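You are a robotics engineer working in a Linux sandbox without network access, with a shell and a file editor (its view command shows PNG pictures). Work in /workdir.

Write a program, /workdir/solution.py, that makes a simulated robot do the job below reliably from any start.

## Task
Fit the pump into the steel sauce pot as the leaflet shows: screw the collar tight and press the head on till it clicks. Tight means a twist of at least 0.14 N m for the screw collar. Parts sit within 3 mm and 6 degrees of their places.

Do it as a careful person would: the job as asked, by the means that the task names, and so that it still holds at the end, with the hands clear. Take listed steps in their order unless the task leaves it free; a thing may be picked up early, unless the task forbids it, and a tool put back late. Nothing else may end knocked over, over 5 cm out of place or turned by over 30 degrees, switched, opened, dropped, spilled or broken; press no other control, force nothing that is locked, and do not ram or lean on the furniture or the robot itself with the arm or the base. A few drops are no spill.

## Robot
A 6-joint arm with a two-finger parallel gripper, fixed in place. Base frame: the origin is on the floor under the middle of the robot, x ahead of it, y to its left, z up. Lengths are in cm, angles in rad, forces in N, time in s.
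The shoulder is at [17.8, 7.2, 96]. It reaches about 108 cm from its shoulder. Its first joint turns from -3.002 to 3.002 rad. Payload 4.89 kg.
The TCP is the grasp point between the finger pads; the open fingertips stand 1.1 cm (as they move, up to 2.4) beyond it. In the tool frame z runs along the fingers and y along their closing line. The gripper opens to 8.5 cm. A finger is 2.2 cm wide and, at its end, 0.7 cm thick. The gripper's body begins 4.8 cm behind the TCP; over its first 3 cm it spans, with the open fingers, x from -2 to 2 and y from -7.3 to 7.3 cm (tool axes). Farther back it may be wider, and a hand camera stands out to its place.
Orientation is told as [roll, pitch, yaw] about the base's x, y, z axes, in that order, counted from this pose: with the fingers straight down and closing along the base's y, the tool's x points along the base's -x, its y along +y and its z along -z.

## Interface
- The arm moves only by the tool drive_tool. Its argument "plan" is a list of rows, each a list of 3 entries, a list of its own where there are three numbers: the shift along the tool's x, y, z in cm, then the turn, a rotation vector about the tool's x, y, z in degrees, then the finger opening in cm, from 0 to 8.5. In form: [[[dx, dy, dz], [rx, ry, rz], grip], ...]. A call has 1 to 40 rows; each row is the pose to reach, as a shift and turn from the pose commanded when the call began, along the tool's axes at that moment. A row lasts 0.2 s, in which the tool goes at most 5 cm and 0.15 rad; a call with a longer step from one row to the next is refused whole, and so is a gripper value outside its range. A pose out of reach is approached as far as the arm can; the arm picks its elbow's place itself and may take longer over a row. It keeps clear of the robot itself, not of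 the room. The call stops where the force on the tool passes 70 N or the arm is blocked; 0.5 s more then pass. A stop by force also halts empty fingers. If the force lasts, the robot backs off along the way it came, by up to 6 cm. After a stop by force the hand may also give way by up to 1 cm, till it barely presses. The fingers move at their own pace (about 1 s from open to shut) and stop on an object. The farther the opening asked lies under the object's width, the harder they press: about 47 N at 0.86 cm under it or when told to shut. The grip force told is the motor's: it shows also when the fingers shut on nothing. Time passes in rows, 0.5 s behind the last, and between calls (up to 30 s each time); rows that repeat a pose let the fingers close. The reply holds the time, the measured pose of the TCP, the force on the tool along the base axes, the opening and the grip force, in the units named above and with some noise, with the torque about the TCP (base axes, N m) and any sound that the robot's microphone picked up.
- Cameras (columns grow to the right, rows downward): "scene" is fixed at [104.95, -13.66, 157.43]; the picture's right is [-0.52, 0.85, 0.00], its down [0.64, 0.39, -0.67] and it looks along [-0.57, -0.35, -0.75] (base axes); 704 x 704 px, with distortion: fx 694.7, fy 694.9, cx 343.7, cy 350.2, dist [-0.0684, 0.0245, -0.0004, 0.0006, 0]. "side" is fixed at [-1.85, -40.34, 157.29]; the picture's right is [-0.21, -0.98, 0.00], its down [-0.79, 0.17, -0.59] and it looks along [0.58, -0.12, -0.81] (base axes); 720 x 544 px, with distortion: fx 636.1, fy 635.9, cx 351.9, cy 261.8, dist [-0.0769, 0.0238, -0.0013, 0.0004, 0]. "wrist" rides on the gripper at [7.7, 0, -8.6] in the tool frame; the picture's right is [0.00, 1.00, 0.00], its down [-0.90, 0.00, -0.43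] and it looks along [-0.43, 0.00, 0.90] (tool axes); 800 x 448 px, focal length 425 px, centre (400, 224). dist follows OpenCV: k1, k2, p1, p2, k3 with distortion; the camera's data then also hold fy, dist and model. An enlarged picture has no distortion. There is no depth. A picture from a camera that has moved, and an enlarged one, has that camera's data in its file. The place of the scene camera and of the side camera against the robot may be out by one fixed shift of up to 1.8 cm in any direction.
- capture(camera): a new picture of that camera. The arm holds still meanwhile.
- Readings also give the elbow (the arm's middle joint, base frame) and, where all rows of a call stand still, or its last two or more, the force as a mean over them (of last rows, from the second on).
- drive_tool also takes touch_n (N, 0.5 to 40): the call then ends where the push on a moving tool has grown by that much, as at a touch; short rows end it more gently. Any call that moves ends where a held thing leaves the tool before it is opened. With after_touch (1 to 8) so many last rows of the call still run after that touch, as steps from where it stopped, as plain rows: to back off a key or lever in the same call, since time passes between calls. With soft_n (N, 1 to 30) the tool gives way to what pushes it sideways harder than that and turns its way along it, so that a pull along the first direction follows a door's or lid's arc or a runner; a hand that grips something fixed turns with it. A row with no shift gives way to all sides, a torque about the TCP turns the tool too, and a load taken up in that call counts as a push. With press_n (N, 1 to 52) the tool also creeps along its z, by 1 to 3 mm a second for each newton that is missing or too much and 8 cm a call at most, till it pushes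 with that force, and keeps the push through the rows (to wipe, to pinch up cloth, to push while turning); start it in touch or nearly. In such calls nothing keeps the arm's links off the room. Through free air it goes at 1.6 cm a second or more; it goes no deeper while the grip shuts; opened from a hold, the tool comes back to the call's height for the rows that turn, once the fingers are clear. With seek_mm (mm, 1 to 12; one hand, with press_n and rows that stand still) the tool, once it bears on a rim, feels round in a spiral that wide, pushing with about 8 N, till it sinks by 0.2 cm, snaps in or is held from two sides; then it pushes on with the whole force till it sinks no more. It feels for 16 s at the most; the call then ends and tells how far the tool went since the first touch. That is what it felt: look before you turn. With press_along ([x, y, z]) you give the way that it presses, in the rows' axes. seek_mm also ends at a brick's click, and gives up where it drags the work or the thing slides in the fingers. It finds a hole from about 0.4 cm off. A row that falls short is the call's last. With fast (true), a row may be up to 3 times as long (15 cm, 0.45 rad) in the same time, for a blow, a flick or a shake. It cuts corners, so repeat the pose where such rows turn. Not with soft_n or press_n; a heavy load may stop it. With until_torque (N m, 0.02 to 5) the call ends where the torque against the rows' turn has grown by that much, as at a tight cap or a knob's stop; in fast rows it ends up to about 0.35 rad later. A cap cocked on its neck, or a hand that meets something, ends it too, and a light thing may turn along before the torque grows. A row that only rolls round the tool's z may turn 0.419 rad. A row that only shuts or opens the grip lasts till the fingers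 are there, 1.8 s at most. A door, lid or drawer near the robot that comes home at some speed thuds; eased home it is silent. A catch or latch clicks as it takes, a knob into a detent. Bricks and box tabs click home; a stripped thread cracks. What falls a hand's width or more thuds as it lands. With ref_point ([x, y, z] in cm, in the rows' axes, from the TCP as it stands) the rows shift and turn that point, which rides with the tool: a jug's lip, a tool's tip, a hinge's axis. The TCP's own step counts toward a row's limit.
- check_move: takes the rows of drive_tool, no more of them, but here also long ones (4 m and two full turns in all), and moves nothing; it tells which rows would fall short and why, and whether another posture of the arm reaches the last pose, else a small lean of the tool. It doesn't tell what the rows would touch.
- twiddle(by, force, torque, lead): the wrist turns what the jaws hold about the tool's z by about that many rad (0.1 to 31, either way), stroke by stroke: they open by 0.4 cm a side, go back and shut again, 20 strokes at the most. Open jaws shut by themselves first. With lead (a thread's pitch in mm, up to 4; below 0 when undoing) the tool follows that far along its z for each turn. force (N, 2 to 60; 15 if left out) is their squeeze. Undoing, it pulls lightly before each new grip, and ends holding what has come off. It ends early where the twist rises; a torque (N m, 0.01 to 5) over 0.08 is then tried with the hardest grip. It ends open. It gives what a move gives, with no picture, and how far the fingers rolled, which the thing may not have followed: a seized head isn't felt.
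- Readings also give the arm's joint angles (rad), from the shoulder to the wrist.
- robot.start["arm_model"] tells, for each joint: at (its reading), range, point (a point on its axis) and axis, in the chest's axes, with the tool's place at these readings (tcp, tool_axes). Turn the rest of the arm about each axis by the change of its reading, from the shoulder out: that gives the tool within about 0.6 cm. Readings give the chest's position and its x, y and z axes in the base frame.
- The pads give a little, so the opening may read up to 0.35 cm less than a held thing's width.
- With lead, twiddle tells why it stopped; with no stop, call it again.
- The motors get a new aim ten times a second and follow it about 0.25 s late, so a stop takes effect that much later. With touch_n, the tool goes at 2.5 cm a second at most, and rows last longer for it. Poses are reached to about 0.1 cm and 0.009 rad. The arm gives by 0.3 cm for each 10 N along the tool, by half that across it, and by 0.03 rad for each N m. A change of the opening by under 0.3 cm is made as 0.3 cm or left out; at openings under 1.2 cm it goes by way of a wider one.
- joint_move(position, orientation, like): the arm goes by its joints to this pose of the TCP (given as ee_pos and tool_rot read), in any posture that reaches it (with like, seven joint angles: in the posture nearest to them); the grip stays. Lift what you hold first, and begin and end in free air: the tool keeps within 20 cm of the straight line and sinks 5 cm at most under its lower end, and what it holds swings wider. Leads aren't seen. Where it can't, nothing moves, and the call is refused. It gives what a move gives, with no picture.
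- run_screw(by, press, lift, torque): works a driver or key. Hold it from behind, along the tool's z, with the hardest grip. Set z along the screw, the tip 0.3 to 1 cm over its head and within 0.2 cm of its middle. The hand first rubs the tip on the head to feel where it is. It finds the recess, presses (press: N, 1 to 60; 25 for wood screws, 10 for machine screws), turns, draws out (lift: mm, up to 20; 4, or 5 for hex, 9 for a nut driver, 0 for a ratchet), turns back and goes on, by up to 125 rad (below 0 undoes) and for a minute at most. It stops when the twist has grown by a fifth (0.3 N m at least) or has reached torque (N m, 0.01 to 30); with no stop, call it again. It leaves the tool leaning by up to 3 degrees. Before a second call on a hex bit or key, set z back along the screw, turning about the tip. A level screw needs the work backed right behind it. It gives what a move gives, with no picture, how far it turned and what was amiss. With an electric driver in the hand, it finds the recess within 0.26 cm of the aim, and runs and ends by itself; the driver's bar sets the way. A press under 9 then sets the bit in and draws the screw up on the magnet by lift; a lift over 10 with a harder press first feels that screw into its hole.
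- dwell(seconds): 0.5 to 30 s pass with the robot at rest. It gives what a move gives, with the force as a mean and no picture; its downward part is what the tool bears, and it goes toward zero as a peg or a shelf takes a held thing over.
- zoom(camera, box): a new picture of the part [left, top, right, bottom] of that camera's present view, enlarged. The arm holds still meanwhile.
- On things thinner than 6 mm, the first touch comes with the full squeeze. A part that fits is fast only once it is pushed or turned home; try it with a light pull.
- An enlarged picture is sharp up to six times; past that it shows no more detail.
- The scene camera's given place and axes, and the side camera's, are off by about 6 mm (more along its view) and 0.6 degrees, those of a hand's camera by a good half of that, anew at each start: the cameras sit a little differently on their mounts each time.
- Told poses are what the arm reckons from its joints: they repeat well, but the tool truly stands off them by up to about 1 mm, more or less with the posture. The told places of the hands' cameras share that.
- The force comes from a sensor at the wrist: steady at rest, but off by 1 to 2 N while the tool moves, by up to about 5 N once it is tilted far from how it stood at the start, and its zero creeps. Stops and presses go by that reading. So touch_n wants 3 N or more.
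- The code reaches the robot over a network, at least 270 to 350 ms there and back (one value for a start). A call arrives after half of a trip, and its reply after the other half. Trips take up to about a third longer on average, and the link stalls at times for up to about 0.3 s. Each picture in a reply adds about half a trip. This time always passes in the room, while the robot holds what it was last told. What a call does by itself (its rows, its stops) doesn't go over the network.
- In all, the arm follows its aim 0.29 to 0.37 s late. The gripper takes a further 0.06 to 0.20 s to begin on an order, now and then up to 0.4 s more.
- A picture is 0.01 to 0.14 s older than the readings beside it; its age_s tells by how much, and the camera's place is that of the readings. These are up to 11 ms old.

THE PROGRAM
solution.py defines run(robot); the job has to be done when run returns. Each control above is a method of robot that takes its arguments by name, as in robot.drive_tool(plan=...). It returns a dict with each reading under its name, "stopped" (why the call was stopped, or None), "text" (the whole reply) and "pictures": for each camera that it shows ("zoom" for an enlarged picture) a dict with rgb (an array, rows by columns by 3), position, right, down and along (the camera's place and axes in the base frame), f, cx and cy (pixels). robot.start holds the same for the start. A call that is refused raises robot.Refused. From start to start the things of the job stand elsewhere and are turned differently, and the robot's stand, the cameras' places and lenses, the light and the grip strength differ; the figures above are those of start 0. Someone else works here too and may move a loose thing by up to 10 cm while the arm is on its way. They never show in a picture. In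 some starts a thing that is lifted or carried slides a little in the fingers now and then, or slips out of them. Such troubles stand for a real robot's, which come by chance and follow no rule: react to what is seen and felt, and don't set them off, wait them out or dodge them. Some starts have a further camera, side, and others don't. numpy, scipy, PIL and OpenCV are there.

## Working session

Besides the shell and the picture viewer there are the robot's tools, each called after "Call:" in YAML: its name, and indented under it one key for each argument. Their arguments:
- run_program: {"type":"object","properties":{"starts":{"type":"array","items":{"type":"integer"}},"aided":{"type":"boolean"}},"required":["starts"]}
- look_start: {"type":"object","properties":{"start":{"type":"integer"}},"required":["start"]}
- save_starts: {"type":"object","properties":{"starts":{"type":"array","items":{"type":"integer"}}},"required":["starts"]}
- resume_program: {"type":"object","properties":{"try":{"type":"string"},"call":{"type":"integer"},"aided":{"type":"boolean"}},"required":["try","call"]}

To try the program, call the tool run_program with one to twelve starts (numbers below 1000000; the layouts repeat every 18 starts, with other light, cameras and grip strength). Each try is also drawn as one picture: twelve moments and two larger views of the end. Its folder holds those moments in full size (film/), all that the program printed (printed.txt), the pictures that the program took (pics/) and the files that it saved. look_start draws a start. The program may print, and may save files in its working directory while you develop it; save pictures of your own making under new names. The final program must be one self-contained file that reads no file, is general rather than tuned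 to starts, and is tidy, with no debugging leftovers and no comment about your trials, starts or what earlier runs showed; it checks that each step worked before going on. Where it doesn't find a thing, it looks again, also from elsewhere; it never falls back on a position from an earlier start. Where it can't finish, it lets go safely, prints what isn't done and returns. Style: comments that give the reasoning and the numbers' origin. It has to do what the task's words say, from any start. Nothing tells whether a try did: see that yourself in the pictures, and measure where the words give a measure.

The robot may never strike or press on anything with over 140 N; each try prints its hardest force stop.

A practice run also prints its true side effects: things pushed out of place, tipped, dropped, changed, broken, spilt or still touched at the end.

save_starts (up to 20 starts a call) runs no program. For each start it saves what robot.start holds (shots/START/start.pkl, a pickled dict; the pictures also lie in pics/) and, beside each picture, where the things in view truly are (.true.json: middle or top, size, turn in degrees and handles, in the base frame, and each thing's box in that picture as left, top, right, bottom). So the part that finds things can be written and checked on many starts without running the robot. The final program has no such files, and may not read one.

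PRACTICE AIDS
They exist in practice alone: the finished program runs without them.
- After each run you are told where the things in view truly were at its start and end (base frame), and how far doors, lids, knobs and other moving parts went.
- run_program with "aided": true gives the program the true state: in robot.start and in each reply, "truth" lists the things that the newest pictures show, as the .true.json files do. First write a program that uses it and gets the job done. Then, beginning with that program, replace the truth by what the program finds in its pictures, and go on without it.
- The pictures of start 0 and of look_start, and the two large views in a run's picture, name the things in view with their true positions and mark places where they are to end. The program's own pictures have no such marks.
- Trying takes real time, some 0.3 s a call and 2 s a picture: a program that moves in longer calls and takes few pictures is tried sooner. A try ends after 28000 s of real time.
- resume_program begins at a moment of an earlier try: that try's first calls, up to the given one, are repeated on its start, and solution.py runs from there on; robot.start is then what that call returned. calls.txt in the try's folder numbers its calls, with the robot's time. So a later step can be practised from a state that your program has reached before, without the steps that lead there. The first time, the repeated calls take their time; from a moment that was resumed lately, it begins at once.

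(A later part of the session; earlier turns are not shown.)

```bash
cd /workdir && cat src/30_vision.py
```

```text
# --------------------------------------------------------------------------------------
# Vision. Only the wrist camera measures: it can go close, and its error can be found.
# --------------------------------------------------------------------------------------

def ramp(values, low, high):
    return np.clip((values - low) / (high - low), 0, 1)


def blur(image, sigma):
    return cv2.GaussianBlur(image, (0, 0), sigma)


def disc(diameter):
    size = 2 * int(diameter / 2) + 1
    return cv2.getStructuringElement(cv2.MORPH_ELLIPSE, (size, size))


def sample(image, pixels):
    pixels = pixels.astype(np.float32)
    return cv2.remap(image, pixels[..., 0], pixels[..., 1], cv2.INTER_LINEAR,
                     borderMode=cv2.BORDER_REPLICATE)


def fill(shape, outlines):
    """Mask of the convex hulls of these sets of pixel positions."""
    mask = np.zeros(shape, np.uint8)
    for outline in outlines:
        sixteenths = np.round(np.clip(outline, -2e4, 2e4) * 16).astype(np.int32)
        cv2.fillConvexPoly(mask, cv2.convexHull(sixteenths), 1, shift=4)
    return mask


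def camera_pose(picture):
    return frame_of_axes(unit(picture["down"]), unit(picture["along"]), picture["position"])


class Eye:
    """What is known of the wrist camera: its mount, the mount's error, the table's tone."""

    def __init__(self, picture, tool):
        self.told_mount = invert(tool) @ camera_pose(picture)
        self.error = np.eye(4)
        self.f, self.shape = picture["f"], picture["rgb"].shape[:2]
        self.table_tone = np.zeros(3, np.float32)

    @property
    def mount(self):
        return self.told_mount @ self.error

    def learn_table(self, views):
        """The table is the bluest large surface; colours are judged against it, which
        takes out the light's and the camera's cast."""
        tones = np.concatenate([view.tones[::4, ::4][view.free[::4, ::4]] for view in views])
        warmth = tones[:, 0]
        bluest = np.median(warmth[warmth < np.percentile(warmth, 25)])
        self.table_tone = np.median(tones[abs(warmth - bluest) < 0.08], 0)


class View:
    """One wrist picture. `hidden` are hulls that ride with the hand in front of the scene."""

    def __init__(self, eye, picture, tool, opening, hidden=()):
        self.eye, self.tool, self.rgb = eye, tool, picture["rgb"]
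        self.told, self.f, self.shape = camera_pose(picture), picture["f"], self.rgb.shape[:2]
        self.centre = np.array([picture["cx"], picture["cy"]]) - 0.5
        fingers = self.mask([carry(tool, box.corners) for box in finger_boxes(opening)])
        self.past_fingers = cv2.dilate(fingers, disc(self.f / 50)) == 0
        self.free = self.past_fingers & (cv2.dilate(self.mask(hidden), disc(self.f / 30)) == 0)

    @property
    def camera(self):
        return self.told @ self.eye.error

    def pixels(self, points, error=np.eye(4)):
        local = carry(invert(self.camera @ error), points)
        return self.f * local[..., :2] / np.maximum(local[..., 2:], 0.5) + self.centre

    def scale(self, point):
        """Pixels for each cm at that point."""
        return self.f / max(carry(invert(self.camera), point)[2], 0.5)

    def mask(self, hulls):
        return fill(self.shape, [self.pixels(hull) for hull in hulls])

    def read(self, image, pixels):
        """The image's values at these pixels, and zero outside it."""
        column, row = np.moveaxis(np.round(pixels).astype(int), -1, 0)
        inside = (row >= 0) & (row < self.shape[0]) & (column >= 0) & (column < self.shape[1])
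        return image[row * inside, column * inside] * inside

    def onto_level(self, points, height):
        """Where the rays through these points meet the level at that height."""
        rays = points - self.camera[:3, 3]
        drop = (height - self.camera[2, 3]) / np.minimum(rays[..., 2:], -1e-3)
        return self.camera[:3, 3] + rays * drop

    def ground(self, pixels, height):
        local = np.c_[(pixels - self.centre) / self.f, np.ones(len(pixels))]
        return self.onto_level(carry(self.camera, local), height)

    def plan(self, image, corner, count, step):
        """The image as a map of the level through `corner`, count x count cells."""
        lens = np.array([[self.f, 0, self.centre[0]], [0, self.f, self.centre[1]], [0, 0, 1]])
        level = np.array([[step, 0, corner[0]], [0, step, corner[1]], [0, 0, corner[2]], [0, 0, 1]])
        return cv2.warpPerspective(image, lens @ invert(self.camera)[:3] @ level, (count, count),
                                   flags=cv2.INTER_LINEAR | cv2.WARP_INVERSE_MAP)

    def tones(self):
        """Warmth (red over blue), greenness and lightness as logarithms, so that shade
        leaves the first two alone. The 12 keeps the grain of dark pixels small."""
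        red, green, blue = cv2.split(np.log(blur(self.rgb.astype(np.float32), 0.8) + 12))
        return cv2.merge([red - blue, green - (red + blue) / 2, (red + green + blue) / 3])

    def paint(self):
        """How surely each pixel has each colour. Against the table (spread 0.04), white and
        steel are warmer by 0.2 to 0.3, the stand is greener by 0.17, brown is less green
        by 0.08 where it isn't nearly black, and red by over 0.2."""
        warmth, green, light = cv2.split(self.tones - self.eye.table_tone)
        other, stand, red = ramp(warmth, 0.07, 0.17), ramp(green, 0.06, 0.12), ramp(-green, 0.13, 0.2)
        brown = other * np.maximum(ramp(-green, 0.035, 0.065), ramp(-light, 0.5, 0.9))
        white = ramp(warmth, 0.14, 0.24) * ramp(light, -0.45, -0.1) * (1 - brown)
        return {"table": (1 - other) * (1 - stand), "green": stand, "red": red,
                "brown": brown * (1 - red), "white": white, "steel": other}

    def coil(self, point):
        """Where there are stripes as fine as the spring's 0.4 cm pitch would be at that
        point. Closing less opening answers to them up to their outline, not to one edge."""
        kernel = disc(max(0.5 * self.scale(point), 5))
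        fine = blur(np.log(self.rgb.astype(np.float32) + 30), 0.7)
        depth = (cv2.morphologyEx(fine, cv2.MORPH_CLOSE, kernel)
                 - cv2.morphologyEx(fine, cv2.MORPH_OPEN, kernel))
        return cv2.morphologyEx(ramp(depth.max(2), 0.06, 0.2), cv2.MORPH_CLOSE, kernel)

    def closed(self, point):
        """Where neither table nor stand shows, but for gaps as narrow as the spring's."""
        covered = 1 - self.paint["table"] - self.paint["green"]
        return cv2.morphologyEx(covered, cv2.MORPH_CLOSE, disc(max(0.5 * self.scale(point), 3)))

    def evidence(self, colour, point):
        """From +1 where a pixel has that colour to -1 where it shows what things lie on."""
        if colour == "wire":
            return self.closed(point) * (1.5 + 0.5 * blur(self.coil(point), 1.5)) - 1
        return self.paint[colour] - self.paint["table"] - self.paint["green"] * (colour != "green")

    def edge_image(self, thing, point):
        """The picture in which to look for the thing's edges; the spring's gaps are closed."""
        if thing.colours != ["wire"]:
            return self.tones * np.float32([1.3, 2.0, 0.8])
        sigma = 0.04 * self.scale(point) + 0.5
        return 0.2 * sigma * blur(cv2.merge([self.coil(point), self.closed(point)]), sigma)


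# ---- Finding: outlines are matched on maps of the table, so that all views add up. ----

def find_pots(views, shoulder_heights, around, span):
    """Likely places of the pot's foot, best first: a steel disc with table all round it,
    at the height where the views agree on it."""
    step = 0.4
    count = int(2 * span / step)
    radius = norm(np.stack(np.mgrid[-18:19, -18:19], -1)) * step
    inside = (radius > POT_RADIUS - 1.3) & (radius < POT_RADIUS - 0.1)
    outside = (radius > POT_RADIUS + 0.2) & (radius < POT_RADIUS + 1.4)
    kernel = (inside / inside.sum() - outside / outside.sum()).astype(np.float32)
    scores = np.zeros((len(shoulder_heights), count, count), np.float32)
    for view in views:
        evidence = (view.paint["steel"] - 0.5) * view.free
        for score, height in zip(scores, shoulder_heights):
            level = view.plan(evidence, np.r_[around[:2] - span, height], count, step)
            response = cv2.filter2D(level, -1, kernel)
            score += response * abs(response)
    best = scores.max(0)
    rows, columns = np.nonzero((best == ndimage.maximum_filter(best, 15)) & (best > 0.2))
    found = [(best[row, column], *(around[:2] - span + step * np.array([column, row])),
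              shoulder_heights[scores[:, row, column].argmax()] - POT_SHOULDER)
             for row, column in zip(rows, columns)]
    return [np.array(place) for _, *place in sorted(found, reverse=True)]


def seeds_of(thing, views, maps, height, allowed):
    """Places on the table with a blob of the thing's main colour and about its width."""
    width = min(np.ptp(thing.corners, axis=0))
    found = []
    for view, evidence in zip(views, maps):
        sigma = 0.3 * width * view.f / (view.camera[2, 3] - height) / 2
        half = cv2.pyrDown(evidence[thing.colours[0]])
        blobs = blur(half, sigma) - blur(half, 2.5 * sigma)
        rows, columns = np.nonzero((blobs == ndimage.maximum_filter(blobs, int(4 * sigma) + 3))
                                   & (blobs > 0.25) & (blur(half, sigma) > -0.3))
        places = view.ground(2.0 * np.c_[columns, rows], height)
        found += [(blobs[row, column], place) for row, column, place, ok
                  in zip(rows, columns, places, allowed(places)) if ok]
    seeds = []
    for _, place in sorted(found, key=lambda entry: -entry[0]):
        if all(norm(place - seed) > 0.5 * width + 0.5 for seed in seeds):
            seeds.append(place)
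    return seeds[:12]


def match_at(thing, views, maps, seed, table, rest):
    """(score, pose) of the best yaw and place near the seed for this way of resting. A view
    scores 1 where the outline is filled with the right colours and bare table lies round it."""
    step = max(0.14, thing.size / 30)
    half, play = int((thing.size + 2.5) / step), int((0.4 * thing.size + 1.2) / step)
    corner = seed - step * (half + play) * np.array([1, 1, 0])
    levels = [(view, {colour: view.plan(image, corner, 2 * (half + play) + 1, step)
                      for colour, image in evidence.items()})
              for view, evidence in zip(views, maps) if view.read(view.free, view.pixels(seed))]
    # The gap keeps a thin tube or spout that lies a little off from counting against itself.
    gap, band = disc(0.16 * thing.size / step), disc((0.16 * thing.size + 1.0) / step)
    best = (-1.0, None)
    for yaw in circle_steps(1 if thing.lathed and abs(rest[2, 2]) > 0.99 else 30) if levels else ():
        pose, total = shift(np.r_[seed[:2], table]) @ spin(yaw) @ rest, 0
        for view, level in levels:
            masks = {colour: fill((2 * half + 1,) * 2, [
                (view.onto_level(hull, seed[2]) - seed)[:, :2] / step + half
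                for hull in thing.hulls(pose, colour)]) for colour in thing.colours}
            outside, score = 1 - cv2.dilate(np.max(list(masks.values()), 0), gap), 0
            for colour, mask in masks.items():
                around = cv2.dilate(mask, band) * outside
                kernel = mask / max(mask.sum(), 1) - around / max(around.sum(), 1)
                score += cv2.matchTemplate(level[colour], kernel.astype(np.float32), cv2.TM_CCORR)
            # Cubes let one clear view count for more than several doubtful ones.
            total += (score / (2 * len(masks))) ** 3
        row, column = np.unravel_index(total.argmax(), total.shape)
        if np.cbrt(total.max()) > best[0]:
            best = np.cbrt(total.max()), shift([(column - play) * step, (row - play) * step, 0]) @ pose
    return best


def colour_maps(thing, views, height, known):
    """The evidence for the thing's colours in each view. What the fingers or the `known`
    things cover counts neither for nor against."""
    maps = []
    for view in views:
        covered = view.mask([hull for other in known for hull in other.hulls(other.pose)])
        usable = view.free & (cv2.dilate(covered, disc(5)) == 0)
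        below = np.r_[view.camera[:2, 3], height]
        maps.append({colour: view.evidence(colour, below) * usable for colour in thing.colours})
    return maps


def find(thing, views, table, allowed, known):
    """Candidates for a thing on the table, best first: for each place its score and one
    pose for every way of resting that matches about as well as the best."""
    height = table + min(carry(rest, thing.middle)[2] for rest in thing.rests) + 0.4
    maps = colour_maps(thing, views, height, known)
    found = []
    for seed in seeds_of(thing, views, maps, height, allowed):
        matches = sorted((match_at(thing, views, maps, seed, table, rest) for rest in thing.rests),
                         key=lambda match: -match[0])
        top = matches[0][0]
        if top > 0.35:
            found.append((top, [pose for score, pose in matches if score > 0.75 * top]))
    candidates = []
    for score, poses in sorted(found, key=lambda entry: -entry[0]):
        if all(norm(carry(poses[0], thing.middle) - carry(others[0], thing.middle)) > 3
               for _, others in candidates):
            candidates.append((score, poses))
    return candidates


# ---- Measuring: the model's edges are laid onto the pictures' edges. ----

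def outline_of(view, hulls, spacing):
    """Points (in the room) on the outline of these convex hulls, and its picture normals."""
    pictured = [view.pixels(hull) for hull in hulls]
    points, normals = [], []
    for hull, pixels in zip(hulls, pictured):
        loop = cv2.convexHull(pixels.astype(np.float32), returnPoints=False)[:, 0]
        loop = np.r_[loop, loop[0]]
        sides = np.diff(pixels[loop], axis=0)
        run = np.r_[0, np.cumsum(norm(sides))]
        stations = np.arange(spacing / 2, run[-1], spacing)
        points.append(np.stack([np.interp(stations, run, axis) for axis in hull[loop].T], -1))
        normals.append(unit(sides[np.searchsorted(run, stations) - 1])[:, ::-1] * [1, -1])
    points, normals = np.concatenate(points), np.concatenate(normals)
    outer = view.read(fill(view.shape, pictured), view.pixels(points) + 2.5 * normals) == 0
    return points[outer], normals[outer]


def edges_of(view, thing, pose, others, usable):
    """The outline and rims that this view can see past the thing itself and the others."""
    spacing = max(0.15, thing.size / 30)
    eye = view.camera[:3, 3]
    edges = [outline_of(view, thing.hulls(pose), spacing * view.scale(carry(pose, thing.middle)))]
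    for radius, height, side in thing.rims:
        if side * (carry(invert(pose), eye)[2] - height) > 0:
            points = carry(pose, ring(radius, height, int(2 * np.pi * radius / spacing) + 16))
            pixels = view.pixels(points)
            edges.append((points, unit(np.roll(pixels, 1, 0) - np.roll(pixels, -1, 0))[:, ::-1] * [1, -1]))
    points, normals = (np.concatenate(column) for column in zip(*edges))
    rays = points[:, None] + unit(eye - points)[:, None] * (0.1 * 1.45 ** np.arange(14))[:, None]
    seen = view.read(usable, view.pixels(points))
    for blocker, place in [(thing, pose)] + [(other, other.pose) for other in others]:
        seen &= blocker.distance(rays, place).min(1) > -0.03
    return points[seen], normals[seen]


def steps_across(image, pixels, normals, reach, scale):
    """Along each normal, the four clearest steps in the image: offsets (cm) and weights."""
    offsets = np.arange(-int(reach * scale) - 3, int(reach * scale) + 4)
    lines = pixels[:, None] + normals[:, None] * offsets[:, None]
    along = normals[:, None, ::-1] * [1, -1]
    profile = np.mean([sample(image, lines + k * along) for k in (-1.5, 0, 1.5)], 0)
    profile = profile.reshape(*lines.shape[:2], -1)
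    strength = norm(profile[:, 2:] - profile[:, :-2])
    before, here, after = strength[:, :-2], strength[:, 1:-1], strength[:, 2:]
    peaks = np.where((here >= before) & (here > after), here, 0)
    places = offsets[2:-2] + 0.5 * (before - after) / np.minimum(before - 2 * here + after, -1e-6)
    best = np.argsort(-peaks, 1)[:, :4]
    # Grain makes steps of about 0.02; a faint true edge 0.06.
    return (np.take_along_axis(places, best, 1) / scale,
            ramp(np.take_along_axis(peaks, best, 1), 0.02, 0.1))


def freedom(shifts, turns=(0, 0, 0), axes=np.eye(3)):
    """How far a pose may be off (one sigma; cm and rad) along and about these axes."""
    columns = np.kron(np.eye(2), axes) * np.r_[shifts, turns]
    return columns[:, columns.any(0)]


class Fit:
    """The pose, near a guess, in which a thing's edges meet most edges in the views.
    quality: the share of its edges that do; weight: their number less those that don't.
    With `lens` (a freedom, too) the error of the camera's mount is fitted along."""

    def __init__(self, thing, guess, views, free, others=(), reach=0.9, pivot=None,
                 lens=np.zeros((6, 0)), held=False):
        self.thing, self.guess, self.views, self.others = thing, guess, views, others
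        self.free, self.lens, self.held = free, lens, held
        self.pivot = carry(guess, thing.middle) if pivot is None else pivot
        self.images = [view.edge_image(thing, self.pivot) for view in views]
        self.state = np.zeros(free.shape[1] + lens.shape[1])
        self.random = np.random.default_rng(0)
        self.quality = self.weight = 0.0
        stages = [(reach, 0.15), (reach / 2, 0.09), (0.25, 0.05), (0.15, 0), (0.15, 0)]
        for stage, (span, tolerance) in enumerate(stages):
            if not self.observe(span, max(tolerance, thing.fuzz)):
                break
            step = self.polish(self.search(0.5 ** stage) if stage < 2 else 0 * self.state)
            self.state += step
            support = self.support(step, 1.4).max(-1)
            self.quality, self.weight = support.mean(), (2 * support - 1).sum()
        self.pose, self.error = self.poses(self.state)

    def poses(self, state):
        count = self.free.shape[1]
        return (nudge(self.free @ state[:count], self.pivot) @ self.guess,
                nudge(self.lens @ state[count:], np.zeros(3)))

    def observe(self, span, tolerance):
        """Collect the steps near each edge point, and how the state moves the point."""
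        pose, error = self.poses(self.state)
        varied = [self.poses(self.state + 0.01 * axis) for axis in np.eye(len(self.state))]
        rows = []
        for view, image in zip(self.views, self.images):
            usable = view.past_fingers if self.held else view.free
            points, normals = edges_of(view, self.thing, pose, self.others, usable)
            if len(points):
                scale, pixels = view.scale(self.pivot), view.pixels(points, error)
                local = carry(invert(pose), points)
                moves = [((view.pixels(carry(p, local), e) - pixels) * normals).sum(1) for p, e in varied]
                rows.append((np.stack(moves, 1) / (0.01 * scale),
                             *steps_across(image, pixels, normals, span, scale),
                             np.full((len(points), 1), max(tolerance, 0.7 / scale))))
        if sum(len(row[0]) for row in rows) < 15:
            self.quality = self.weight = 0.0
            return False
        self.slopes, self.offsets, self.strengths, self.tolerance = map(np.concatenate, zip(*rows))
        return True

    def support(self, steps, slack=1.0):
        misses = self.offsets - (steps @ self.slopes.T)[..., None]
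        return self.strengths * np.exp(-0.5 * (misses / (slack * self.tolerance)) ** 2)

    def search(self, spread):
        """Random search that narrows on its best tenth: a wrong edge nearby can't trap it."""
        steps = self.random.normal(0, spread, (400, len(self.state)))
        steps[0] = 0
        for _ in range(6):
            gains = 0.3 * self.support(steps).max(-1).sum(-1) - 0.5 * norm(self.state + steps) ** 2
            best = steps[np.argsort(-gains)[:40]]
            mixes = self.random.normal(0, 1.1 / np.sqrt(40), (200, 40))
            steps = np.r_[best, best[:10].mean(0) + mixes @ (best - best.mean(0))]
        return best[0]

    def polish(self, step):
        """Least squares on each point's best step; neighbours err alike, by about 0.5 mm."""
        every = np.arange(len(self.slopes))
        for _ in range(6):
            support = self.support(step, 1.3)
            chosen = support.argmax(1)
            weighted = self.slopes.T * support[every, chosen] / 0.05 ** 2
            step = np.linalg.solve(weighted @ self.slopes + np.eye(len(step)),
                                   weighted @ self.offsets[every, chosen] - self.state)
        return step


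def label_profiles(sightings):
    """Round the pot's wall, degree by degree: its brownness, the step in its tones, and how
    squarely it was seen. A sighting is a view and where the pot's foot stood in it."""
    outward = heading(np.radians(np.arange(360)))
    brown, step, weight = np.zeros((3, 360))
    for view, foot in sightings:
        wall = foot + POT_RADIUS * outward + LABEL_HEIGHTS[:, None, None] * UP
        pixels = view.pixels(wall)
        facing = (unit(view.camera[:3, 3] - wall) * outward).sum(-1)
        sight = (ramp(facing, 0.1, 0.5) * view.read(view.free, pixels)).mean(0)
        tones = sample(view.tones, pixels).mean(0)
        brown += sight * sample(view.paint["brown"], pixels).mean(0)
        step += sight * norm(np.roll(tones, 1, 0) - np.roll(tones, -1, 0))
        weight += sight
    return brown / (weight + 0.05), step / (weight + 0.05), weight


def find_label(sightings):
    """(azimuth, sure): the middle of the brown label. Its width is known, so one end that
    was well seen makes it sure. Where it wasn't seen at all, this gives the least seen side."""
    brown, step, weight = label_profiles(sightings)
    votes = np.minimum(weight, 1) * (np.minimum(brown, 0.6) - 0.3)
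    scores = ndimage.uniform_filter1d(votes, 2 * LABEL_HALF_ANGLE + 1, mode="wrap")
    middles, trusts = [], []
    for side in (-1, 1):
        near = scores.argmax() + side * LABEL_HALF_ANGLE + np.arange(-5, 6)
        end = near[step[near % 360].argmax()]
        peak, beside = end + np.arange(-1, 2), side * np.arange(3, 10)
        middles.append(np.average(peak, weights=step[peak % 360] + 1e-6) - side * LABEL_HALF_ANGLE)
        contrast = (brown[(end - beside) % 360] - brown[(end + beside) % 360]).mean()
        trusts.append(max(contrast, 1e-3) * np.clip(weight[end % 360], 1e-3, 1))
    middle = np.radians(np.average(middles, weights=np.square(trusts)))
    return middle, scores.max() > 0.06 and max(trusts) > 0.25
```

```bash
cd /workdir && cat src/40_arm.py src/50_room.py
```

```text
# --------------------------------------------------------------------------------------
# The arm.
# --------------------------------------------------------------------------------------

class Setback(Exception):
    """A step didn't work out; it is worth looking again and trying anew."""


class Arm:
    """Kinematics with the elbow up and the wrist unflipped, as the arm starts. The lengths
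    (cm) are those between the axes of robot.start["arm_model"]."""

    UPPER, FORE, WRIST, SIDE, TOOL = 42.5, 39.2, 10.0, 13.4, 24.2
    LINK_RADIUS = 6.0
    # The robot's own plate and camera mast, drawn round where check_move stops the arm.
    BODY = Box(None, (-14, 20), (-22, 22), (72, 80)), Box(None, (-12, -5.5), (-21, -9), (80, 142))

    def __init__(self, start):
        model = start["arm_model"]
        self.shoulder = np.add(start["chest position"], model["point"][0])
        self.limits = np.array([span for span in model["range"] if span[1] > span[0]])

    def joints(self, tool):
        """Joint angles for tool poses; NaN where out of reach, near a joint's end or with the
        elbow nearly straight."""
        x, z = tool[..., :3, 0], tool[..., :3, 2]
        wrist = tool[..., :3, 3] - self.TOOL * z - self.shoulder
        with np.errstate(invalid="ignore"):
            base = (np.arctan2(wrist[..., 1], wrist[..., 0])
                    - np.arcsin(self.SIDE / norm(wrist[..., :2])))
            out, side = heading(base), heading(base + np.pi / 2)
            dip = np.arctan2(-(z * out).sum(-1), -z[..., 2])
            far = (wrist * out).sum(-1) - self.WRIST * np.cos(dip)
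            high = wrist[..., 2] + self.WRIST * np.sin(dip)
            bend = np.arccos((far ** 2 + high ** 2 - self.UPPER ** 2 - self.FORE ** 2)
                             / (2 * self.UPPER * self.FORE))
        lift = np.arctan2(far, high) - np.arctan2(self.FORE * np.sin(bend),
                                                  self.UPPER + self.FORE * np.cos(bend))
        unrolled = -heading(base, np.pi / 2 + dip)
        roll = np.arctan2((x * np.cross(z, unrolled)).sum(-1), (x * unrolled).sum(-1))
        joints = np.stack([base, lift, bend, lift + bend - dip, angle_between(z, side), roll], -1)
        inside = (joints > self.limits[:, 0] + 0.05) & (joints < self.limits[:, 1] - 0.05)
        return np.where((inside.all(-1) & (bend > 0.2))[..., None], joints, np.nan)

    def chain(self, joints):
        """Elbow, end of the forearm, wrist centre and the tool's pose at these angles."""
        base, lift, bend, pitch, swing, roll = np.moveaxis(joints, -1, 0)
        dip, side = lift + bend - pitch, heading(base + np.pi / 2)
        elbow = self.shoulder + self.UPPER * heading(base, lift)
        forearm = elbow + self.FORE * heading(base, lift + bend)
        link = heading(base, np.pi / 2 + dip)
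        wrist = forearm + self.SIDE * side + self.WRIST * link
        z = np.cos(swing)[..., None] * side - np.sin(swing)[..., None] * heading(base, dip)
        y = np.sin(roll)[..., None] * link - np.cos(roll)[..., None] * np.cross(z, link)
        return elbow, forearm, wrist, frame_of_axes(y, z, wrist + self.TOOL * z)

    def pose(self, joints):
        return self.chain(joints)[3]

    def links(self, joints):
        """Centres of balls of LINK_RADIUS that cover the elbow, the forearm and the wrist."""
        elbow, forearm, wrist, tool = self.chain(joints)
        side = self.SIDE * heading(joints[..., 0] + np.pi / 2)
        return np.stack([elbow + share * (forearm - elbow) for share in np.linspace(0, 1, 7)]
                        + [elbow + side, forearm + side / 2, forearm + side,
                           wrist, wrist + 5 * tool[..., :3, 2]], -2)

    def out_from_shoulder(self, point):
        """(azimuth, distance) of a point from the first joint's axis."""
        offset = (point - self.shoulder)[..., :2]
        return np.arctan2(offset[..., 1], offset[..., 0]), norm(offset)


DOWN = turn([0, np.pi, 0])
ROW_SHIFT, ROW_TURN = 4.5, 0.135     # a tenth under what a row may do
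CARRYING_PACE = 2.6                  # cm a row: a part that slips isn't flung off the table


def eased(count):
    """Shares of a way, from rest to rest; the largest step is 1.3 times the mean."""
    time = np.linspace(0, 1, count + 1)
    speeds = ramp(np.minimum(time[1:] + time[:-1], 2 - time[1:] - time[:-1]), 0, 0.45)
    return np.cumsum(speeds) / speeds.sum()


def straight(start, goal, shares):
    poses = start @ turn(np.multiply.outer(shares, turn_of(invert(start) @ goal)))
    poses[:, :3, 3] += np.multiply.outer(shares, (goal - start)[:3, 3])
    return poses


def rows_needed(poses, pace=ROW_SHIFT):
    """How many rows each step between these poses takes at least."""
    steps = invert(poses[:-1]) @ poses[1:]
    return np.maximum(norm(steps[:, :3, 3]) / pace, norm(turn_of(steps)) / ROW_TURN)


class Hand:
    """The robot's calls in terms of poses, and what the hand holds."""

    def __init__(self, robot):
        self.robot, self.arm = robot, Arm(robot.start)
        self.order, self.heard = OPEN, ""
        self.part = self.hold = self.held_width = None    # hold: the part's pose in the tool frame
        self.note(robot.start)
        self.eye = Eye(robot.start["pictures"]["wrist"], self.pose)

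    def note(self, reply):
        rotation = Rotation.from_euler("xyz", reply["tool_rot"]).as_matrix()
        self.pose = frame(rotation, reply["ee_pos"]) @ DOWN
        self.joints = np.delete(reply["joint angles"], 2)     # the third is a dummy
        self.opening, self.stopped = reply["gripper_width"], reply.get("stopped")
        self.force = np.array(reply.get("mean force", reply["ft_force"]))
        self.torque = np.array(reply["ft_torque"])
        self.heard += str(reply.get("heard") or "")

    def follow(self, poses, **guards):
        """Drive through the poses, one a row. True if nothing stopped it."""
        for first in range(0, len(poses), 40):
            steps = invert(poses[first - 1] if first else self.pose) @ poses[first:first + 40]
            plan = [[step[:3, 3].tolist(), np.degrees(turn_of(step)).tolist(), float(self.order)]
                    for step in steps]
            reply = self.robot.drive_tool(plan=plan, **guards)
            self.note(reply)
            if "out of reach" in reply["text"]:
                raise Setback("the arm can't get there")
            if self.stopped:
                break
        self.check_hold()
        return not self.stopped

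    def check_hold(self):
        """The fingers are told 0.9 cm under the width, so they close up on a lost part."""
        if self.part and self.opening < self.held_width - 0.45:
            part = self.part
            part.pose, self.part = self.pose @ self.hold, None
            raise Setback(f"the {part.name} slipped out of the fingers")

    def line(self, goal, pace=3.0, **guards):
        count = int(1.35 * rows_needed(np.array([self.pose, goal]), pace)[0]) + 1
        return self.follow(straight(self.pose, goal, np.r_[eased(count), 1]), **guards)

    def land(self, goal):
        """A line, and a second one for what the joints' play has left over."""
        if self.line(goal) and norm((self.pose - goal)[:3, 3]) > 0.04:
            self.line(goal)

    def feel(self, goal, careful=()):
        """A line that ends at a touch of 4 N, just clear of the noise; True if it did. As a
        stop comes 0.3 s late, it creeps near the `careful` distances before the goal."""
        length = norm((goal - self.pose)[:3, 3])
        done = [0.0]
        while done[-1] < length:
            slow = any(-0.6 < length - done[-1] - place < 0.8 for place in careful)
            done.append(done[-1] + (0.16 if slow else 0.45))
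        shares = np.minimum(np.r_[done[1:], length] / max(length, 1e-3), 1)
        return not self.follow(straight(self.pose, goal, shares), touch_n=4.0)

    def sweep(self, joints):
        """Along a close row of joint angles, easing in and out; slowly with a part in the hand."""
        pace = CARRYING_PACE if self.part else ROW_SHIFT
        run = np.r_[0, np.cumsum(rows_needed(self.arm.pose(joints), pace) + 1e-6)]
        stations = np.r_[eased(int(1.35 * run[-1]) + 2), 1] * run[-1]
        path = np.stack([np.interp(stations, run, angles) for angles in joints.T], -1)
        if not self.follow(self.arm.pose(path)):
            raise Setback(f"the arm was stopped on its way ({self.stopped})")

    def fingers(self, opening):
        self.order = np.clip(opening, 0, OPEN)
        self.follow(np.array([self.pose] * 2))

    def release(self, opening):
        self.part.pose, self.part = self.pose @ self.hold, None
        self.fingers(opening)

    def view(self, point=None, radius=None):
        """A picture; with a point and a radius, enlarged to that ball (six times at most)."""
        if point is None:
            picture = self.robot.capture(camera="wrist")["pictures"]["wrist"]
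        else:
            size = np.array(self.eye.shape[::-1])
            local = carry(invert(self.pose @ self.eye.mount), point)
            half = np.clip(self.eye.f * radius / local[2] / size[1], 1 / 12, 0.5) * size
            centre = np.clip(self.eye.f * local[:2] / local[2] + size / 2, half, size - half)
            box = np.round(np.r_[centre - half, centre + half]).astype(int).tolist()
            picture = self.robot.zoom(camera="wrist", box=box)["pictures"]["zoom"]
        carried = self.part.hulls(self.pose @ self.hold) if self.part else ()
        return View(self.eye, picture, self.pose, self.opening, carried)


# --------------------------------------------------------------------------------------
# The room: what stands where, and how much space that leaves.
# --------------------------------------------------------------------------------------

class Clutter:
    """All that isn't modelled (leaflets, other people's things, walls), as a height map of
    1 cm cells. A ray that ends on bare table has passed through empty space; whatever hides
    the table from every view is taken to be as tall as the rays allow."""

    SPAN = 85
    LEVELS = np.arange(0, 30, 2.0)     # the tallest thing on the table, a leaflet, is 26.5 cm

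    def __init__(self, arm, centre, table):
        self.arm, self.corner = arm, np.r_[centre[:2] - self.SPAN, table]
        self.count = 2 * self.SPAN
        rows, columns = np.mgrid[:self.count, :self.count]
        self.cells = self.corner + np.stack([columns, rows, 0 * rows], -1)
        self.clear = np.zeros((len(self.LEVELS), self.count, self.count), bool)
        self.bare, self.seen = np.zeros((2, self.count, self.count), bool)
        self.field = self.inset = None

    def carve(self, view, known):
        table = ((blur(view.paint["table"], 1.5) > 0.5) & view.free).astype(np.uint8)
        _, labels, sizes, _ = cv2.connectedComponentsWithStats(table)
        table *= sizes[labels, cv2.CC_STAT_AREA] > 3000      # not the leaflet's blue boxes
        modelled = view.mask([hull for thing in known for hull in thing.hulls(thing.pose)])
        empty = np.maximum(table, cv2.dilate(modelled, disc(21))) * view.free
        empty = cv2.erode(cv2.morphologyEx(empty, cv2.MORPH_CLOSE, disc(7)), disc(5))
        self.bare |= view.plan(table, self.corner, self.count, 1) > 0
        well_inside = cv2.erode(view.free.astype(np.uint8), disc(25), borderValue=0)
        self.seen |= view.plan(well_inside, self.corner, self.count, 1) > 0
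        for clear, level in zip(self.clear, self.LEVELS):
            if self.corner[2] + level < view.camera[2, 3] - 3:
                clear |= view.plan(empty, self.corner + level * UP, self.count, 1) > 0
        self.field = self.inset = None

    def table_inset(self, points):
        """How far inside the table's outline (the hull of all bare cells) the points lie."""
        if self.inset is None:
            cells = np.argwhere(ndimage.binary_opening(self.bare, iterations=2))[:, ::-1]
            top = fill(self.bare.shape, [cells] if len(cells) else [])
            self.inset = ndimage.distance_transform_edt(top) - ndimage.distance_transform_edt(1 - top)
        return self.look_up(self.inset, (points - self.corner)[..., 1::-1])

    def within_large(self, point):
        """Whether the point lies in something over 9 cm wide; leaflets show pictures of parts."""
        hidden = ~self.clear[0] & (self.table_inset(self.cells) > 0)
        large = ndimage.binary_opening(hidden, disc(9)).astype(float)
        return self.look_up(large, (point - self.corner)[None, 1::-1])[0] > 0.1

    @staticmethod
    def look_up(grid, indices):
        return ndimage.map_coordinates(grid, np.moveaxis(indices, -1, 0), order=1, mode="nearest")

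    def distance(self, points):
        if self.field is None:
            inset = self.table_inset(self.cells)
            height = np.where(self.clear[0], -1, (~self.clear * self.LEVELS[:, None, None]).max(0))
            # Gaps between the pictures are taken to be like what lies next to them.
            nearest = ndimage.distance_transform_edt(~self.seen, return_indices=True)[1]
            height = np.where(inset > 0, np.minimum(height, height[tuple(nearest)]), height)
            # Far beyond the table there may be a wall; between it and the robot there is floor.
            height[inset < -14] = 100
            azimuth, reach = self.arm.out_from_shoulder(self.cells)
            sector, edge = (np.degrees(azimuth) // 2).astype(int), np.full(180, np.inf)
            np.minimum.at(edge, sector[self.bare], reach[self.bare])
            between = fill(inset.shape, [np.argwhere((reach < 45) | (inset > 0))[:, ::-1]]) > 0
            height[between & ((inset < 2.5) | (reach < edge[sector] + 4))] = -1
            solid = np.arange(0, 60, 2.0)[:, None, None] <= height
            self.field = (ndimage.distance_transform_edt(~solid, (2, 1, 1))
                          - ndimage.distance_transform_edt(solid, (2, 1, 1)) - 0.5)
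        return self.look_up(self.field, (points - self.corner)[..., ::-1] / [2, 1, 1])


class Room:
    def __init__(self, hand):
        self.hand, self.arm = hand, hand.arm
        self.pot, self.stand, self.parts = make_pot(), make_stand(), make_parts()
        self.table = self.clutter = None

    def things(self, *without):
        """Those whose place is known, but for the held one and those named."""
        return [thing for thing in (self.pot, self.stand, *self.parts) if thing.pose is not None
                and thing is not self.hand.part and thing not in without]

    def place_pot(self, pose):
        """What is fitted goes along with the pot."""
        for part in self.parts:
            if part.fitted:
                part.pose = shift((pose - self.pot.pose)[:3, 3]) @ part.pose
        self.pot.pose = pose

    def seat_of(self, part):
        return shift(self.pot.pose[:3, 3] + part.seat * UP)

    def distance(self, points, without=()):
        """From the points to the modelled things, up to 10 cm."""
        nearest = np.full(points.shape[:-1], 10.0)
        for thing in self.things(*without):
            close = norm(points - thing.centre) < thing.size + 10
            nearest[close] = np.minimum(nearest[close], thing.distance(points[close], thing.pose))
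        return nearest

    def clearance(self, tools, opening, without=(), load=None, flat=1.0):
        """The least gap (cm) round hand, arm and load (points in the tool frame) at each tool
        pose; -inf out of reach. The gap over the table, which is known best, counts `flat` times."""
        joints = self.arm.joints(tools)
        reached = np.isfinite(joints).all(-1)
        gaps = np.full(len(tools), -np.inf)
        tools, joints = tools[reached], joints[reached]
        fine, coarse = hand_points(round(float(opening), 1))
        fine = fine if load is None else np.r_[fine, load]
        least = np.full(len(tools), 10.0)
        # The coarse points lie 2.2 cm apart, so a thin stem may come 0.7 cm nearer than they tell.
        for points, slack in ((carry(tools, fine), 0), (carry(tools, coarse), 0.7),
                              (self.arm.links(joints), Arm.LINK_RADIUS)):
            around = [box.distance(points) - slack for box in Arm.BODY]
            if self.clutter and len(tools):
                around += [self.distance(points, without) - slack, self.clutter.distance(points) - slack,
                           flat * (points[..., 2] - self.table - slack)]
            least = np.minimum(least, np.min(around, (0, 2), initial=10))
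        gaps[reached] = least
        return gaps

    def load(self):
        hand = self.hand
        return carry(hand.hold, hand.part.corners[::6]) if hand.part else None

    def route(self, goal, opening):
        """Joint angles along a clear way to the goal: direct, or lifted as little as will do."""
        start, best = self.hand.pose, (-np.inf, None)
        ends = np.array([start, goal])
        inward = -heading(self.arm.out_from_shoulder(ends[:, :3, 3])[0])
        first = self.hand.joints
        for rise, pull in itertools.product((0, 4, 8, 13, 19, 26, 35), (0, 0.4, 0.8)):
            if pull and not rise:
                continue
            lifts = np.maximum(ends[:, 2, 3].min() + rise - ends[:, 2, 3], rise / 3)
            above = shift(lifts[:, None] * (UP + pull * inward)) @ ends
            stops = np.r_[[first], self.arm.joints(np.r_[above, [goal]])]
            if not rise:
                stops = stops[[0, 3]]
            if not np.isfinite(stops).all():
                continue
            path = np.concatenate([np.linspace(a, b, int(abs(b - a).max() / 0.06 + abs(b - a)[:3].max() / 0.025) + 2)
                                   for a, b in zip(stops, stops[1:])])
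            tools = self.arm.pose(path)
            gaps = self.clearance(tools, opening, load=self.load())
            gaps[~np.isfinite(gaps)] = 0 if rise else -1
            # 2 cm on the way; next to the ends no more than they have themselves.
            away = norm(tools[:, None, :3, 3] - ends[:, :3, 3])
            spare = (gaps - np.minimum((gaps[[0, -1]] - 0.25 + 0.15 * away).min(1), 2.0)).min()
            if spare >= 0:
                return path
            best = max(best, (spare, path), key=lambda entry: entry[0])
        if best[0] < -1.2:
            raise Setback("there is no clear way for the arm")
        return best[1]

    def go(self, goal, opening=None):
        hand = self.hand
        opening = min(hand.opening, OPEN) if opening is None else opening
        path = self.route(goal, max(opening, hand.opening))
        if not hand.part:
            hand.order = opening
        hand.sweep(path)

    def viewpoint(self, points, distance, preference, without=(), yaw=0.0, side=0):
        """A tool pose from which the camera sees the points, at about that distance.
        preference(tools, directions from the points to the camera) gives each a cost;
        side puts the points in the picture's left (-1), middle or right (1)."""
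        hand, target = self.hand, np.mean(points, 0)
        # The fingers fill the picture's lower third, and a held part its middle.
        aims = unit([[0.45 * each, -0.14, 1] for each in ((-1, 1) if hand.part else (side,))])
        grid = np.array(list(itertools.product(
            circle_steps(16), np.radians([-50, -35, -15, 0, 15, 30]), np.radians([-25, 0, 25]),
            (1, 1.3, 1.7), range(len(aims)))))
        tools = spin(yaw + grid[:, 0]) @ DOWN @ turn(np.c_[grid[:, 2], -grid[:, 1], 0 * grid[:, 0]])
        cameras = tools @ hand.eye.mount
        directions = -np.einsum("nij,nj->ni", cameras[:, :3, :3], aims[grid[:, 4].astype(int)])
        places = target + directions * distance * grid[:, 3:4]
        tools[:, :3, 3] = places - cameras[:, :3, 3]
        costs = (preference(tools, directions) + 1.2 * (grid[:, 3] - 1)
                 + 0.12 * abs(self.arm.joints(tools) - hand.joints).max(1))
        order = [k for k in np.argsort(costs) if np.isfinite(costs[k]) and directions[k, 2] > 0.45]
        best = (np.inf, None)
        for first in range(0, len(order), 30):
            batch = order[first:first + 30]
            if costs[batch[0]] > best[0]:
                break
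            gaps = self.clearance(tools[batch], hand.opening if hand.part else OPEN, load=self.load())
            rays = (points[:, None] + np.linspace(0.08, 1, 16)[:, None]
                    * (places[batch][:, None, None] - points[:, None]))
            hidden = np.minimum(self.distance(rays, without), self.clutter.distance(rays) + 1).min(-1) < 0.1
            totals = np.where(gaps > 1.5, costs[batch] + 2 * hidden.mean(1) + 0.2 * ramp(-gaps, -4, -1.5), np.inf)
            best = min(best, (totals.min(), tools[batch[totals.argmin()]]), key=lambda entry: entry[0])
        if best[1] is None:
            raise Setback("there is no room for the camera")
        return best[1]

    def free_spots(self, part):
        """Two places on bare table to lay the part: roomy, well within reach, off the edge."""
        cells = self.clutter.cells[self.clutter.bare][::3]
        reach = self.arm.out_from_shoulder(cells)[1]
        space = np.min([self.clutter.distance(cells + 2 * UP), self.clutter.table_inset(cells)]
                       + [thing.distance(cells + UP, thing.pose) for thing in self.things(part)], 0)
        merit = (np.minimum(space, 13) - 0.3 * np.maximum(abs(reach - 62) - 12, 0)
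                 - 0.04 * norm(cells - part.centre))
        first = cells[merit.argmax()]
        return first, cells[(merit - 100 * (norm(cells - first) < 9)).argmax()]
```

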